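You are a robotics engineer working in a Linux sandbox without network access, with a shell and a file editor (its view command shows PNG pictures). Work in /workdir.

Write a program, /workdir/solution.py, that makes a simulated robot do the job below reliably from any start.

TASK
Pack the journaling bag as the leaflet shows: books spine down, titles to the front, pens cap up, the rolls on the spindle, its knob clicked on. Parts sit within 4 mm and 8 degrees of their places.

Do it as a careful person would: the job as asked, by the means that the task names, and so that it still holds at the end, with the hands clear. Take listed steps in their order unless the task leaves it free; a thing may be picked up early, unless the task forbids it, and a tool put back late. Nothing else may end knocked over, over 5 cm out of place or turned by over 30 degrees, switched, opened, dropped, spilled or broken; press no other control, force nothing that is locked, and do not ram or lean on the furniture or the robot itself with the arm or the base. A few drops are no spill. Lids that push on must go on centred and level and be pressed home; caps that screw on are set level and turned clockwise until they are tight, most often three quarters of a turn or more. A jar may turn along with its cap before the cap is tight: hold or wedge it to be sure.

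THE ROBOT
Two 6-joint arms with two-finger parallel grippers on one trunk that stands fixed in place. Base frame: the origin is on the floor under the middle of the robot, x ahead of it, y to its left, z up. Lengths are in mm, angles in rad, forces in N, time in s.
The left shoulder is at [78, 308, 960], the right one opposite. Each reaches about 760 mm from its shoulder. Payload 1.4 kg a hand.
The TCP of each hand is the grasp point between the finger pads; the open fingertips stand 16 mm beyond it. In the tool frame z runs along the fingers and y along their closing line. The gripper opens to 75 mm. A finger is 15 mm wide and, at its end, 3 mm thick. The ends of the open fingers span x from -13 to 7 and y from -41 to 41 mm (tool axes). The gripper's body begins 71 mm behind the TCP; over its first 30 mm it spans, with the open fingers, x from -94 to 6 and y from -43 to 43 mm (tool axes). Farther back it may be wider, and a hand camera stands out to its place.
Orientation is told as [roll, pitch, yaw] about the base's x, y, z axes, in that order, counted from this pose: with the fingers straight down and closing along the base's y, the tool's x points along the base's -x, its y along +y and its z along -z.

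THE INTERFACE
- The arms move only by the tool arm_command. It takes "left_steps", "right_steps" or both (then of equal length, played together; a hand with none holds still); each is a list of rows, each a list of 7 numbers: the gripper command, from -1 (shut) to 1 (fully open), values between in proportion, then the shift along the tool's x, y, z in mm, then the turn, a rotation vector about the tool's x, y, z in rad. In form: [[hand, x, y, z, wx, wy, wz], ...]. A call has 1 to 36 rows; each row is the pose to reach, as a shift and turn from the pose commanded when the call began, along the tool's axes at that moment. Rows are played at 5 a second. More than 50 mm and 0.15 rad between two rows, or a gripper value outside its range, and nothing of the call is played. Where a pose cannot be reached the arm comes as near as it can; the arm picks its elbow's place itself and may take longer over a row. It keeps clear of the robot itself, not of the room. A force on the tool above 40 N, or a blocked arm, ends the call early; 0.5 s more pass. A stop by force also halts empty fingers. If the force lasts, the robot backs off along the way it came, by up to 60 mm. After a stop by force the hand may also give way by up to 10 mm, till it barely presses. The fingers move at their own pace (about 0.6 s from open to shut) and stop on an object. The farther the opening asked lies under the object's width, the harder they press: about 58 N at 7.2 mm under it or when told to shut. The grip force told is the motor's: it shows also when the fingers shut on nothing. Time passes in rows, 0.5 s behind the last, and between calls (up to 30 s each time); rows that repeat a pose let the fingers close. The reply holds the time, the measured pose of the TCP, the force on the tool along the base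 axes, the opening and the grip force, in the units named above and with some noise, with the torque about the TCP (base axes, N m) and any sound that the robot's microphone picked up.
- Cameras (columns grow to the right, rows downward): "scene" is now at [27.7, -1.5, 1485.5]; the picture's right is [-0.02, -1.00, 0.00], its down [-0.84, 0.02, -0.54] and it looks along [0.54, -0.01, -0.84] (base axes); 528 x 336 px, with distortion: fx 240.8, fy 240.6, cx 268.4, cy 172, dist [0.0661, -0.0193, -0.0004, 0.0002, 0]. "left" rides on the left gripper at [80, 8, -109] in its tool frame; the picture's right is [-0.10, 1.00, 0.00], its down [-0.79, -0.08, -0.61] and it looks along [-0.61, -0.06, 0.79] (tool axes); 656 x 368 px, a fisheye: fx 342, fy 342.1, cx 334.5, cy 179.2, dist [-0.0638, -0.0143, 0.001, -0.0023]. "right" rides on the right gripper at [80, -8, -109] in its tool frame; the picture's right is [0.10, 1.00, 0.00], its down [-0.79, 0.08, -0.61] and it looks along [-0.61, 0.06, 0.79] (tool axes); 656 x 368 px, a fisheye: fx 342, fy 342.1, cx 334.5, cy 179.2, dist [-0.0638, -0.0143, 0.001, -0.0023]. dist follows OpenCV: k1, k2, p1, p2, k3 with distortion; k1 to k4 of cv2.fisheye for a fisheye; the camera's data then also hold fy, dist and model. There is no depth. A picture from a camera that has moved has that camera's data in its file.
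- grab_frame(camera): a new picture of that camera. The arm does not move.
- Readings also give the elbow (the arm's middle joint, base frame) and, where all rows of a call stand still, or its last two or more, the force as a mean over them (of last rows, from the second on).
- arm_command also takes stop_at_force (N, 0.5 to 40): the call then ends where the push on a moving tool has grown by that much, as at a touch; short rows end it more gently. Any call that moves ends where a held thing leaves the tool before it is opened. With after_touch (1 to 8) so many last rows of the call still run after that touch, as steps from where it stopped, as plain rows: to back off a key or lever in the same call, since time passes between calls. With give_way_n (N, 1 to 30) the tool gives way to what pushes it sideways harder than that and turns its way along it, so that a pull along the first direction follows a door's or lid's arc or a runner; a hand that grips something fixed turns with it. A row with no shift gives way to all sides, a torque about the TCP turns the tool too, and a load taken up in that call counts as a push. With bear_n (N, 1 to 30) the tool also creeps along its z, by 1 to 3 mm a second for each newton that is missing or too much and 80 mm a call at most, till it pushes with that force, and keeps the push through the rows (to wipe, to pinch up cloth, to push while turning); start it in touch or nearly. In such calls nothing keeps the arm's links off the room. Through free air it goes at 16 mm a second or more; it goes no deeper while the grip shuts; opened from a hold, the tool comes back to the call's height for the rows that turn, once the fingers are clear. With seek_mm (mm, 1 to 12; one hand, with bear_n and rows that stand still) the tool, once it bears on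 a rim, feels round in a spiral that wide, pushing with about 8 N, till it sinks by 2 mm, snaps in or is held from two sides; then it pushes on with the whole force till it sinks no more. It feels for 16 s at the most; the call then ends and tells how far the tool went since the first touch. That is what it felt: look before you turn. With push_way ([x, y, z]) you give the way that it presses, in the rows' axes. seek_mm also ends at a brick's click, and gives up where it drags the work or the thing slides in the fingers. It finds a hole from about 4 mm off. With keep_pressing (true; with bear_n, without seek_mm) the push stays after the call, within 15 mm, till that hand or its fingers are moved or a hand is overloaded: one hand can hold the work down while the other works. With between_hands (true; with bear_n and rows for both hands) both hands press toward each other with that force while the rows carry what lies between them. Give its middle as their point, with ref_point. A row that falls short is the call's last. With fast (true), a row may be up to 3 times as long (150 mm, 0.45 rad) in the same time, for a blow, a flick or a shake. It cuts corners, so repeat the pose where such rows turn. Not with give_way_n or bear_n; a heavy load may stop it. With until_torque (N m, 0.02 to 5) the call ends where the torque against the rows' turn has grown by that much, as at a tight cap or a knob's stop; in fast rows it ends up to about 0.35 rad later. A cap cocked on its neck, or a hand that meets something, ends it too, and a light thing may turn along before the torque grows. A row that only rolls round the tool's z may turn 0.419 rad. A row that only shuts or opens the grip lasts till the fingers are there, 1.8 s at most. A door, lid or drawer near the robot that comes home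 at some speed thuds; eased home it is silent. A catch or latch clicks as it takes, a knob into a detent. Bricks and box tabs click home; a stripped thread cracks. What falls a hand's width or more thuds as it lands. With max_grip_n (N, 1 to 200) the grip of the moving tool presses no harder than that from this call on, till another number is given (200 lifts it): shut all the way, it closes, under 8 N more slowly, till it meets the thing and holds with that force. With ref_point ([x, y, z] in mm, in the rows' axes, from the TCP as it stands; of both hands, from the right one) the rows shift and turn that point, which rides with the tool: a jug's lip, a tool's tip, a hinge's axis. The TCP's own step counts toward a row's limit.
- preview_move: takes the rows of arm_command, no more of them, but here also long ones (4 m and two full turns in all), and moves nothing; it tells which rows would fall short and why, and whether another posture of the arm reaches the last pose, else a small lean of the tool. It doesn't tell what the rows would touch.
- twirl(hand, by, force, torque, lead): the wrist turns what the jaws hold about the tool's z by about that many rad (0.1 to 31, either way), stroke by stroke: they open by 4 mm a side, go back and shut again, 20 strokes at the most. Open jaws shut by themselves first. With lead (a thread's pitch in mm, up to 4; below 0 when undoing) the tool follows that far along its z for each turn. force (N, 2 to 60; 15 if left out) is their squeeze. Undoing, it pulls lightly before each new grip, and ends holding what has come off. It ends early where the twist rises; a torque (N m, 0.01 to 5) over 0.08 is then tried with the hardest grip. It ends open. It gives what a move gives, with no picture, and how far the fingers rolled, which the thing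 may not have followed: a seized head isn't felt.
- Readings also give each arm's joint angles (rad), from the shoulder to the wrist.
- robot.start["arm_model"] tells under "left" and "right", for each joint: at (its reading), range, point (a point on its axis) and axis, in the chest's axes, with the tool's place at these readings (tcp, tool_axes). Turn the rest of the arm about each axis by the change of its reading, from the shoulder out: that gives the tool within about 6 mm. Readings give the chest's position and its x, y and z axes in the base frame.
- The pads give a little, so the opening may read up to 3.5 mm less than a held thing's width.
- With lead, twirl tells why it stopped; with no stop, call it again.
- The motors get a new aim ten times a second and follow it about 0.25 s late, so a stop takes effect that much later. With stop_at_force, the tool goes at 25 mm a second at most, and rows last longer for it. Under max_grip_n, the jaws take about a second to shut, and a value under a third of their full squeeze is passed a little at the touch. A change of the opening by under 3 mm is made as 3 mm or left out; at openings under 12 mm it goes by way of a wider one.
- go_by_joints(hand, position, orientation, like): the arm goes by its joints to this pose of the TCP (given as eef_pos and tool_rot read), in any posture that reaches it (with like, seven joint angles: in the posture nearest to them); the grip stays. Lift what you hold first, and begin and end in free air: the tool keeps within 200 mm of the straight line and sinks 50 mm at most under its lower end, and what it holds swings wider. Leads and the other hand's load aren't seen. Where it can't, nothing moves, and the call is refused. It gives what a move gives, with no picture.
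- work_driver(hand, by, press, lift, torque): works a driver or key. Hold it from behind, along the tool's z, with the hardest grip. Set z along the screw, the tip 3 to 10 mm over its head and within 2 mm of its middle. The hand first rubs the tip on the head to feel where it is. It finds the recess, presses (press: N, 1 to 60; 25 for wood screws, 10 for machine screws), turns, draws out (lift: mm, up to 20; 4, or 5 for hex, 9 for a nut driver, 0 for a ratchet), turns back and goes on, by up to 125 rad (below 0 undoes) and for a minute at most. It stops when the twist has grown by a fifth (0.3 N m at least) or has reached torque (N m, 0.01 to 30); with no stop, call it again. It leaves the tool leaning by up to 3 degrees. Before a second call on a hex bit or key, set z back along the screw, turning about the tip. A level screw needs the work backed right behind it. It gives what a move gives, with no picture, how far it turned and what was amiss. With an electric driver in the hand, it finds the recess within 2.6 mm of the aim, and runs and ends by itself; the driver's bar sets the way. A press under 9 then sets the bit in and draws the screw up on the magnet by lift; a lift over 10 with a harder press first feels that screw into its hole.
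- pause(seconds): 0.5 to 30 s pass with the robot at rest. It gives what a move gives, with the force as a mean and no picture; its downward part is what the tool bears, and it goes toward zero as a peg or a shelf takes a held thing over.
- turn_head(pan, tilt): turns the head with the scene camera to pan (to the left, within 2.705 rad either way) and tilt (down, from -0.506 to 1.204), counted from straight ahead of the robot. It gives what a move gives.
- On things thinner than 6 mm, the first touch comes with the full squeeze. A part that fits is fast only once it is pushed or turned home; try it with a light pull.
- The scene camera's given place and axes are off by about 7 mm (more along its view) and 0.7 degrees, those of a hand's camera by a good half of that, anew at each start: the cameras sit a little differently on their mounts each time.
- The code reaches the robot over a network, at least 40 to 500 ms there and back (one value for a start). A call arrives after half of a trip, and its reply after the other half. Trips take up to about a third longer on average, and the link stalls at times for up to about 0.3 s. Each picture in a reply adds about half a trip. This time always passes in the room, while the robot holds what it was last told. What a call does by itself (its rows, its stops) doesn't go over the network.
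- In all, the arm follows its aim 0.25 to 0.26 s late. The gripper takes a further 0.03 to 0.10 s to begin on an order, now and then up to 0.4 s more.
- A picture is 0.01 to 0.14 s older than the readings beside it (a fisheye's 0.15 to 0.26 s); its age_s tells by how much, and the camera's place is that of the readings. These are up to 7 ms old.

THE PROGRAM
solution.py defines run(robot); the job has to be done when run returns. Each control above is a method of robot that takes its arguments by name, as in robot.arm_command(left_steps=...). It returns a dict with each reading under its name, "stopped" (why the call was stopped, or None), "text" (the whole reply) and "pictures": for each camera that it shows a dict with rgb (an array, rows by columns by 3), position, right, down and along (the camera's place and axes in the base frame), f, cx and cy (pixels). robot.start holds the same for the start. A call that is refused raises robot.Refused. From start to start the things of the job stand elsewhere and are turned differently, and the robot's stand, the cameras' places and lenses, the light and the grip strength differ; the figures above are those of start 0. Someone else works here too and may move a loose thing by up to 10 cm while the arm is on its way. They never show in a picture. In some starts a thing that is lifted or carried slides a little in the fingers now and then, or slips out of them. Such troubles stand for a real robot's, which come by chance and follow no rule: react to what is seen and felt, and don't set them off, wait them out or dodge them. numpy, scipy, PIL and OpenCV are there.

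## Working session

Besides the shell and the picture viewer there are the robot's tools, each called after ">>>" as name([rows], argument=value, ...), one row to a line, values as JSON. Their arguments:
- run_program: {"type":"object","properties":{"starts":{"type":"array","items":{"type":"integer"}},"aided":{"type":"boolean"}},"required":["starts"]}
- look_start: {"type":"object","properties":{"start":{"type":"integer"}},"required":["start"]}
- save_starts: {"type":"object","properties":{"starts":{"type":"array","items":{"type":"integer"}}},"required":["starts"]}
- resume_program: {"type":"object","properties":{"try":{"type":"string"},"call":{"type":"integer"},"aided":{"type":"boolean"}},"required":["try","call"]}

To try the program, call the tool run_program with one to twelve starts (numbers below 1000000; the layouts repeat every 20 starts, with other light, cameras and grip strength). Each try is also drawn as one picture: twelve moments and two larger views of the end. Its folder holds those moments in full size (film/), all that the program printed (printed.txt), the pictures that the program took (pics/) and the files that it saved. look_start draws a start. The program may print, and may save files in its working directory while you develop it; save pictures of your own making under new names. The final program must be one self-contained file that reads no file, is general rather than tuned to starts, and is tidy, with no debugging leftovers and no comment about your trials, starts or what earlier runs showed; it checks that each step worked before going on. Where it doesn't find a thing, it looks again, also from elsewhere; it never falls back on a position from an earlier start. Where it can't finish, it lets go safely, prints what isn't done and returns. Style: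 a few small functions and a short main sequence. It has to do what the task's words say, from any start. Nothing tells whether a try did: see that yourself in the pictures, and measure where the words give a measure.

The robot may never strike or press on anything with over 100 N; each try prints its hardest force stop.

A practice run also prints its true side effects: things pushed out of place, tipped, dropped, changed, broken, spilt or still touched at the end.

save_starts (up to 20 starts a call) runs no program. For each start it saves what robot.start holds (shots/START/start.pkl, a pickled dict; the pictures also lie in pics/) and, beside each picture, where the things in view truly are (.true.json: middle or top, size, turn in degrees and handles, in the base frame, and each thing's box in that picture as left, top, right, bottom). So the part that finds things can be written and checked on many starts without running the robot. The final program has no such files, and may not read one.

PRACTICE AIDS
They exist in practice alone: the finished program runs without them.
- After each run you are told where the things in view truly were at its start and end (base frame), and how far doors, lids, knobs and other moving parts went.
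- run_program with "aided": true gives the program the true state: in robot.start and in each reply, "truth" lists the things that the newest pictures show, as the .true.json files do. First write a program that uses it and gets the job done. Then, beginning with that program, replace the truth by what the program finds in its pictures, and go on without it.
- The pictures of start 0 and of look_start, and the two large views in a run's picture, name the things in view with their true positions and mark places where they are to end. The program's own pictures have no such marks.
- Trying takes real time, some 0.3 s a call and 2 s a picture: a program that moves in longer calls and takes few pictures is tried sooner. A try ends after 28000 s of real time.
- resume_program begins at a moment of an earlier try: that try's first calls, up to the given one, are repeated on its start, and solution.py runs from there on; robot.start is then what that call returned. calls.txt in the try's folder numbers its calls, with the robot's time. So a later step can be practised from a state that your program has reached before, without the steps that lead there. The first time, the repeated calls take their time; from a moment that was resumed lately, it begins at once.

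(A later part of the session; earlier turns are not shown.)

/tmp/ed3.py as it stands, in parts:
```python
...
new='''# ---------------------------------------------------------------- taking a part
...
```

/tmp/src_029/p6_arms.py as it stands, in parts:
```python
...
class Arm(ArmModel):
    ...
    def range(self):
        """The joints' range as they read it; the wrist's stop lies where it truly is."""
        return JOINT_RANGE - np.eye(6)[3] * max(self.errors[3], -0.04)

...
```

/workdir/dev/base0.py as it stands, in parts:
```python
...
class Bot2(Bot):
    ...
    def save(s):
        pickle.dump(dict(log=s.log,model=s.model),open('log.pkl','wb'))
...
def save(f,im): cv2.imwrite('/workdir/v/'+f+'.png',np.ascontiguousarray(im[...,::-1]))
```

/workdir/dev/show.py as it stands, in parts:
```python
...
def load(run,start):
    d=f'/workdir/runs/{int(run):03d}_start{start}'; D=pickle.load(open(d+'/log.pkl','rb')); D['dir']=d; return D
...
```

View /workdir/v/a.png

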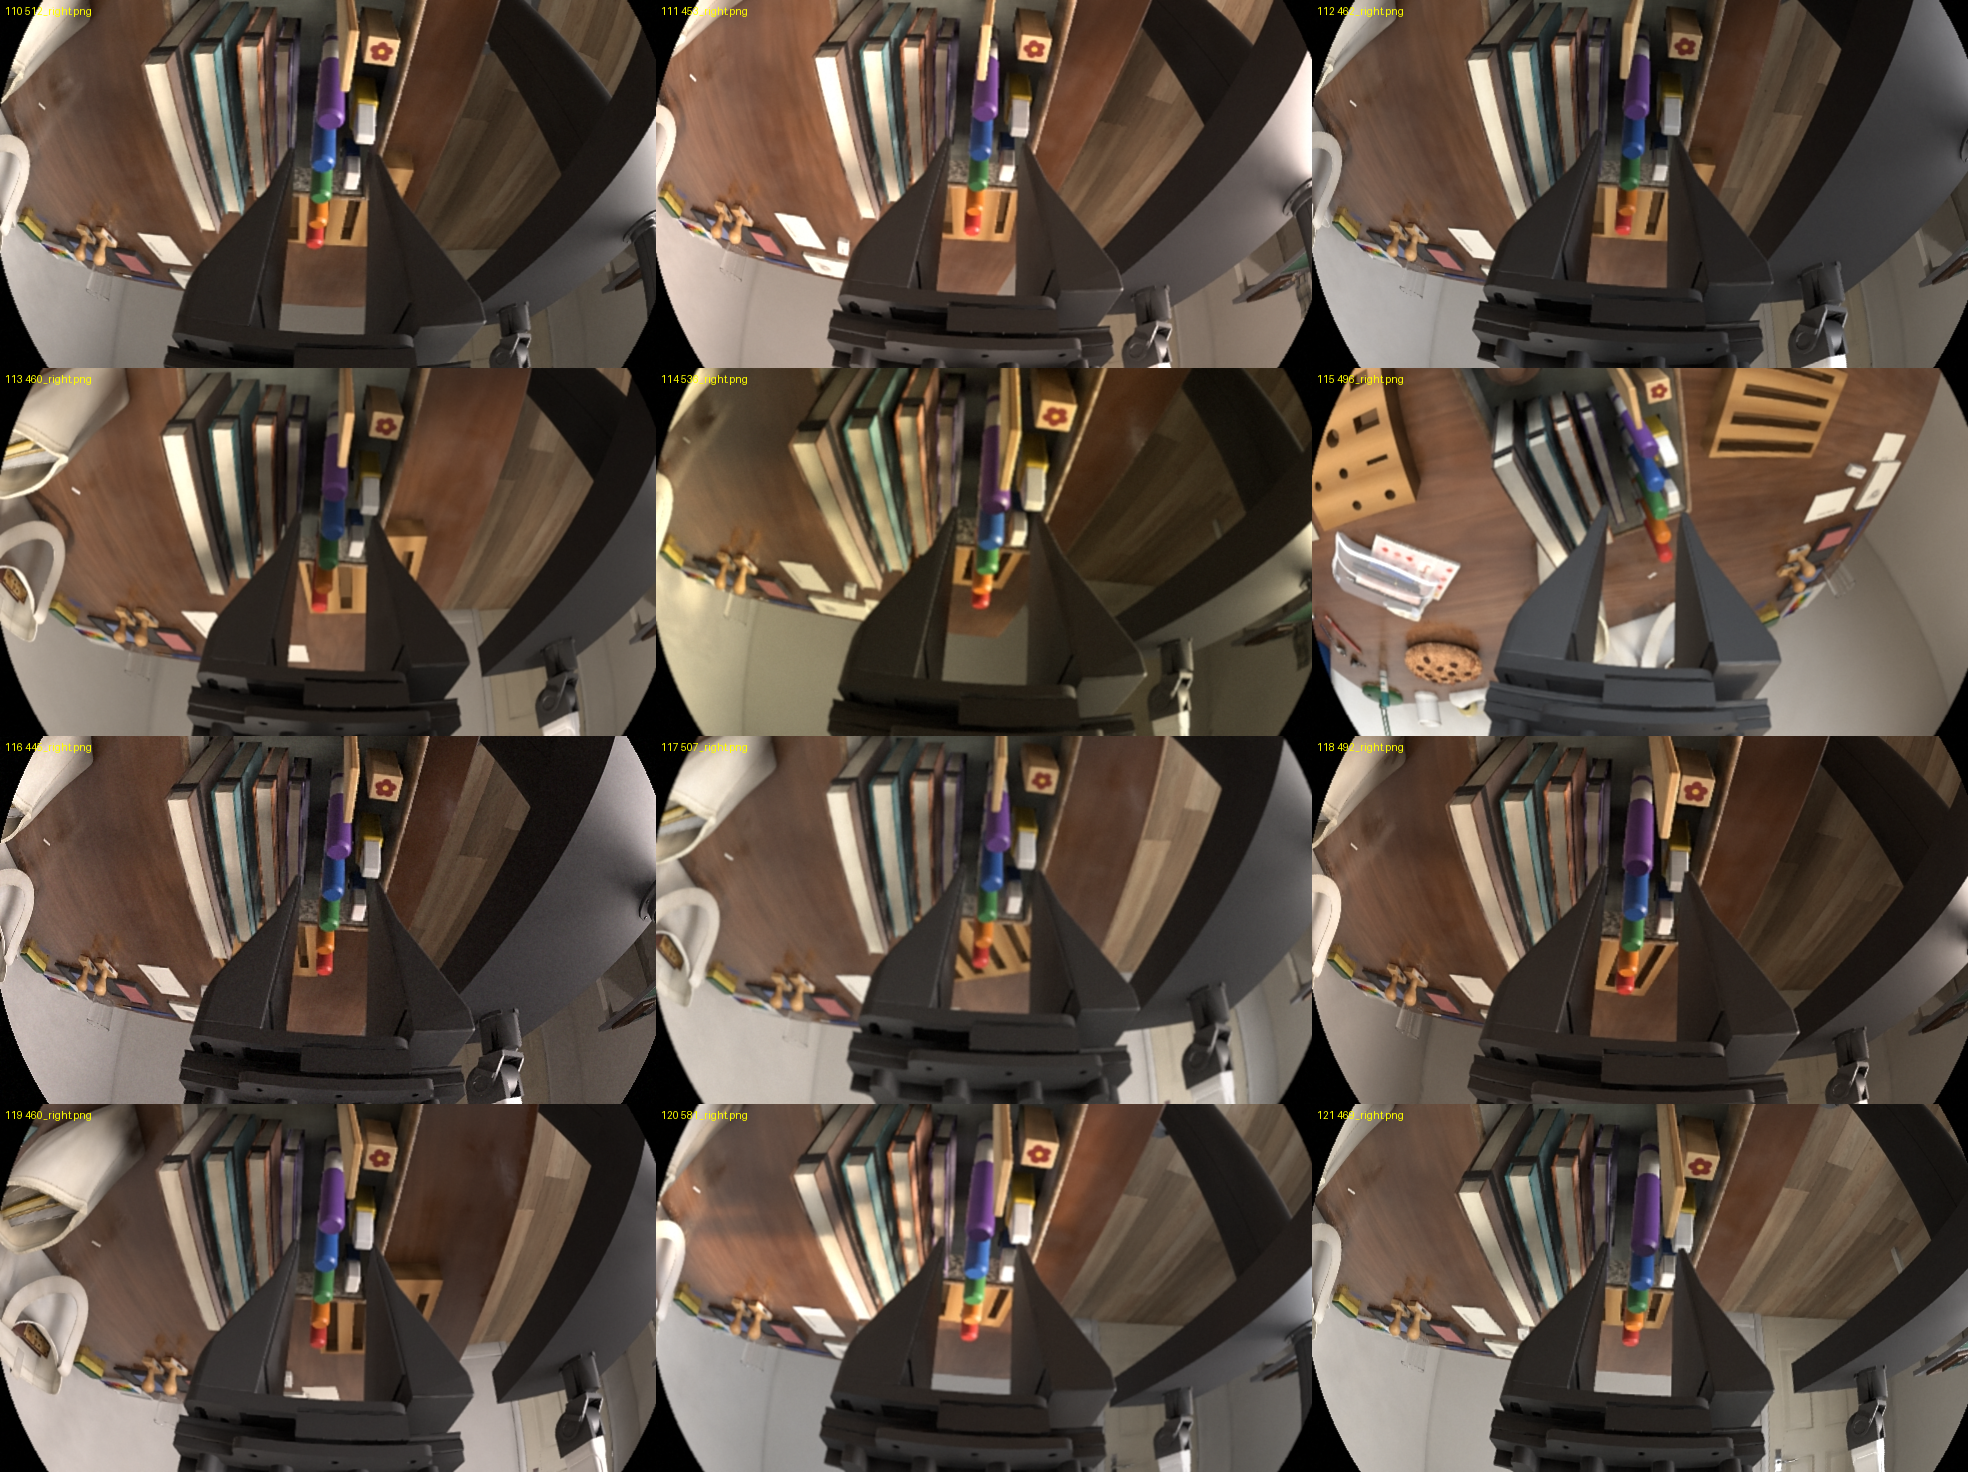

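```bash
cd /workdir; rm -f v/a.png; python3 - <<'E'
import glob
from PIL import Image, ImageDraw
W,H=328,184
fs=sorted(glob.glob('runs/029_start111/pics/*.png'))[-66:]
M=Image.new('RGB',(W*6,H*11))
for i,f in enumerate(fs):
    im=Image.open(f).convert('RGB').resize((W,H)); ImageDraw.Draw(im).text((5,5),f.split("/")[-1],fill='yellow')
    M.paste(im,(i%6*W,i//6*H))
M.save('v/a.png')
E
```

```text
(no output)
```

View /workdir/v/a.png

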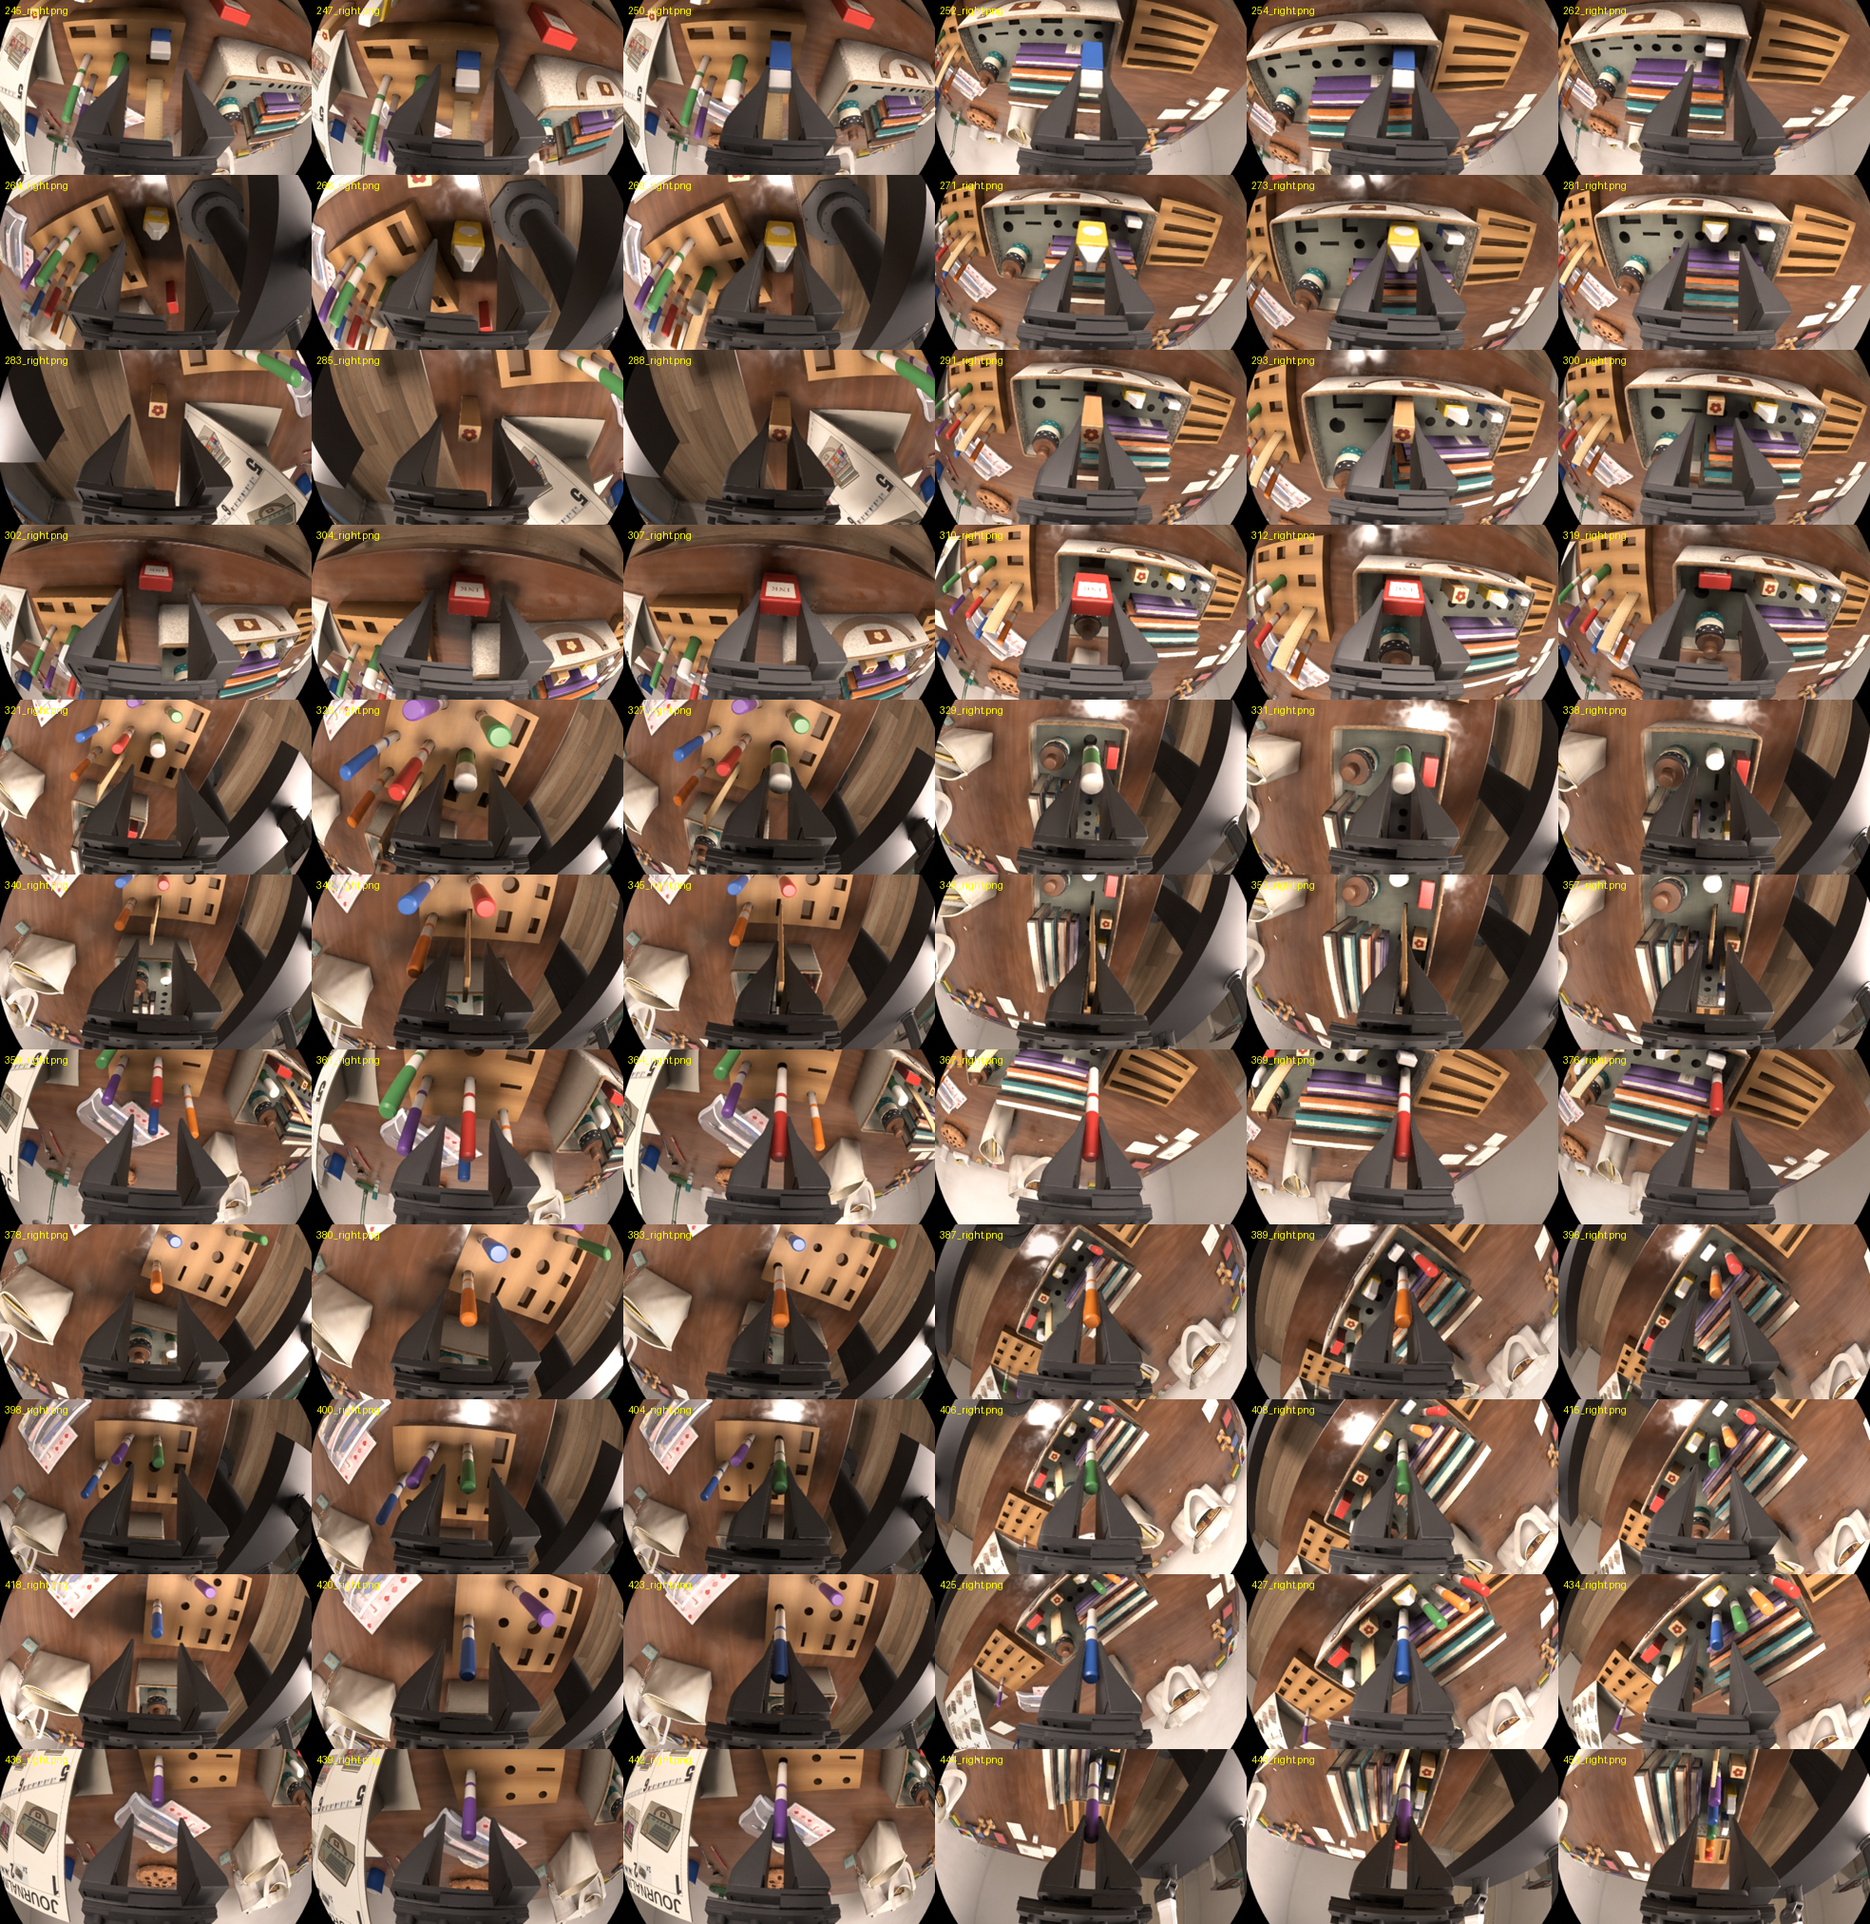

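```bash
cd /workdir; ls shots | head -50 | tr '\n' ' '; ls shots/10 shots/10/pics; python3 - <<'E'
import json
d=json.load(open('/workdir/shots/10/pics/000_scene.true.json'))
print(type(d)); 
L=d if isinstance(d,list) else d.get('things',d)
for t in L:
    if 'journaling bag' in json.dumps(t): print(t)
E
grep -n "^class View" -A45 solution.py | head -90
```

```text
0 1 10 11 12 13 14 15 16 17 18 19 2 3 4 5 6 7 8 9 shots/10:
pics
start.pkl

shots/10/pics:
000_left.json
000_left.png
000_left.true.json
000_right.json
000_right.png
000_right.true.json
000_scene.json
000_scene.png
000_scene.true.json
<class 'dict'>
{'name': 'journaling bag', 'centre': [480.0, -145.0, 805.0], 'size': [270.0, 150.0, 111.0], 'yaw': -90.0, 'tilt': 0, 'foot_top_z': [750.0, 861.0], 'box': [244, 126, 331, 185]}
610:class View:
611-    """A picture with the pose it was taken from, and the shapes and poses of the hands in it."""
612-    COARSE = np.array([164, 92])        # the size of its depth map
613-
614-    def __init__(self, picture, pose, hands):
615-        self.picture, self.pose, self.hands = picture, pose, hands
616-        self.lens, self.fisheye = np.array(picture['dist'], float), picture['model'] == 'fisheye'
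617-        self.focal, self.middle = np.array([picture['f'], picture['fy']]), np.array([picture['cx'], picture['cy']])
618-        self.size, self.depths = np.array(picture['rgb'].shape[1::-1]), None
619-        self.shown, self.missed = [], []        # the things that it bears out, and those that it doesn't
620-
621-    def project(self, points):
622-        """The pixels of points given in the camera's axes."""
623-        across, k = np.linalg.norm(points[..., :2], axis=-1, keepdims=True) + 1e-9, self.lens
624-        angle = np.arctan2(across, points[..., 2:])
625-        if self.fisheye:
626-            radius = angle * np.polyval([k[3], k[2], k[1], k[0], 1], np.minimum(angle, 1.2) ** 2)
627-        else:
628-            radius = np.tan(np.minimum(angle, 1.2))
629-            radius = radius * np.polyval([k[4], k[1], k[0], 1], np.minimum(radius, 1.8) ** 2)
630-        return points[..., :2] / across * radius * self.focal + self.middle
631-
632-    def rays(self, pixels):
633-        """The directions in the room that pixels look along."""
634-        angles = np.linspace(0, 1.05, 50)
635-        radii = (self.project(np.c_[np.sin(angles), 0 * angles, np.cos(angles)]) - self.middle)[:, 0] / self.focal[0]
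636-        offsets = (pixels - self.middle) / self.focal
637-        angle = np.interp(np.linalg.norm(offsets, axis=1), radii, angles)[:, None]
638-        return np.c_[unit(offsets) * np.sin(angle), np.cos(angle)] @ self.pose[:3, :3].T
639-
640-    def screen(self, scene):
641-        """Work out how far the view reaches at and round each pixel before a hand or a shape of the scene is in the way."""
642-        pixels = (grid(*map(np.arange, self.COARSE)) + 0.5) * self.size / self.COARSE - 0.5
643-        depth, colour = cast(self.hands + scene, self.pose[:3, 3], self.rays(pixels))
644-        depth = np.where((colour == TABLE_COLOUR).all(1), FAR, depth) * self.shows(pixels, 2)
645-        self.depths = cv2.erode(depth.reshape(self.COARSE[::-1]).astype(np.float32), np.ones((3, 3)), borderValue=0)
646-
647-    def depth_at(self, pixels):
648-        return lookup(self.depths, (pixels + 0.5) * np.float32(self.COARSE / self.size) - 0.5, cv2.INTER_NEAREST)
649-
650-    def sharpness(self, points):
651-        """From 0 to 1: how well the view shows some points of the room."""
652-        points = apply(inverse(self.pose), points)
653-        distance, pixels = np.linalg.norm(points, axis=-1), self.project(points)
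654-        return (self.depth_at(pixels) > distance - 10) * self.shows(pixels) * np.minimum(1, 330 / distance) ** 4
655-
```

```bash
cd /workdir; rm -f v/a.png; cat > /tmp/spind.py <<'E'
import glob, json, sys, numpy as np, cv2
from PIL import Image, ImageDraw
def bag(s):
    d=json.load(open(f'shots/{s%20}/pics/000_scene.true.json'))
    L=d.get('things',d)
    for t in L:
        if t['name']=='journaling bag': return np.array(t['centre']), np.radians(t['yaw'])
def proj(c,P):
    R=np.array([c['right'],c['down'],c['along']]); q=R@(P-np.array(c['position']))
    a=np.arctan2(np.hypot(*q[:2]),q[2]); k=c['dist']; r=a*np.polyval([k[3],k[2],k[1],k[0],1],a*a)
    return q[:2]/np.hypot(*q[:2])*r*c['f']+[c['cx'],c['cy']], np.linalg.norm(q), a
N=4; S=240
M=Image.new('RGB',(S*N*2,S*6))
for i,s in enumerate(range(110,122)):
    c0,y=bag(s); R=np.array([[np.cos(y),-np.sin(y)],[np.sin(y),np.cos(y)]])
    P=np.r_[c0[:2]+R@[85,32],835]
    cand=[]
    fs=sorted(glob.glob(f'runs/029_start{s}/pics/*.png'))[-62:]
    for f in fs:
        c=json.load(open(f[:-3]+'json'))
        if c['model']!='fisheye': continue
        px,d,a=proj(c,P)
        if a>1.1 or not(70<px[0]<586 and 50<px[1]<300): continue
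        if 210<px[0]<450 and px[1]>150: continue
        v=P-np.array(c['position']); el=np.degrees(np.arctan2(-v[2],np.hypot(*v[:2])))
        if d>330: continue
        cand.append((el+d/30,f,px,d))
    cand.sort(key=lambda t:t[0])
    for j,(e,f,px,d) in enumerate(cand[:N]):
        im=Image.open(f).convert('RGB'); h=65
        im=im.crop((int(px[0]-h),int(px[1]-h),int(px[0]+h),int(px[1]+h))).resize((S,S),Image.LANCZOS)
        ImageDraw.Draw(im).text((3,3),f'{s} {f.split("/")[-1]}',fill='yellow')
        M.paste(im,((i%2*N+j)*S,i//2*S))
M.save('v/a.png')
E
python3 /tmp/spind.py
```

```text
(no output)
```

View /workdir/v/a.png

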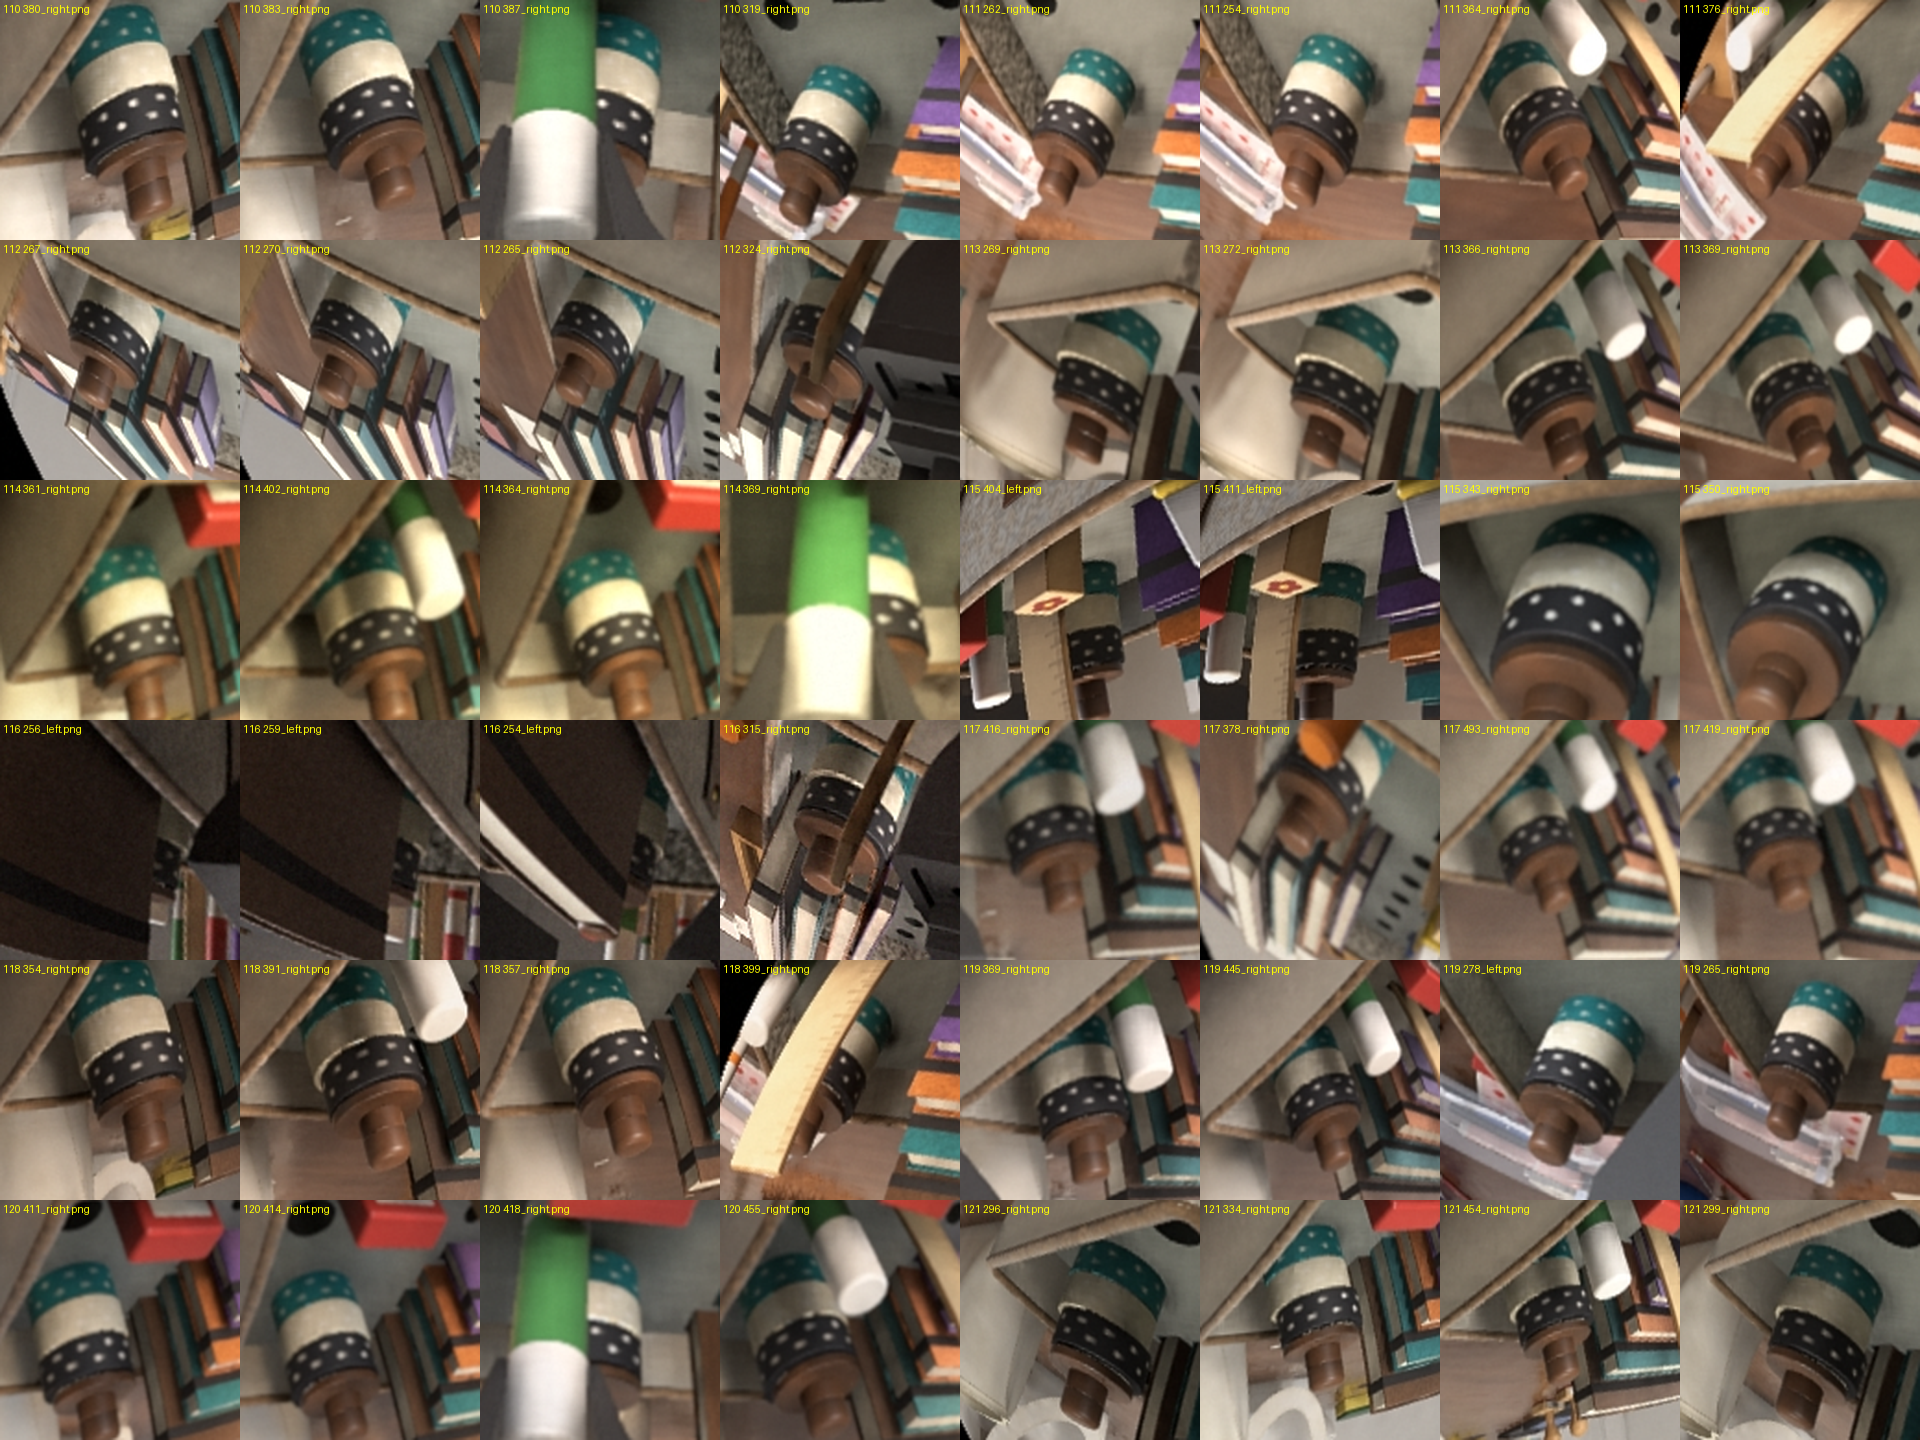

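```bash
cd /workdir; rm -f v/a.png v/b.png v/c.png; python3 - <<'E'
from PIL import Image, ImageDraw
for n,rs in zip('abc',(range(110,114),range(114,118),range(118,122))):
    M=Image.new('RGB',(1920,1200))
    for i,s in enumerate(rs):
        im=Image.open(f'runs/029_start{s}/film.png').convert('RGB').crop((0,600,640,1000)).resize((960,600),Image.LANCZOS)
        ImageDraw.Draw(im).text((8,8),str(s),fill='red')
        M.paste(im,(i%2*960,i//2*600))
    M.save(f'v/{n}.png')
E
```

```text
(no output)
```

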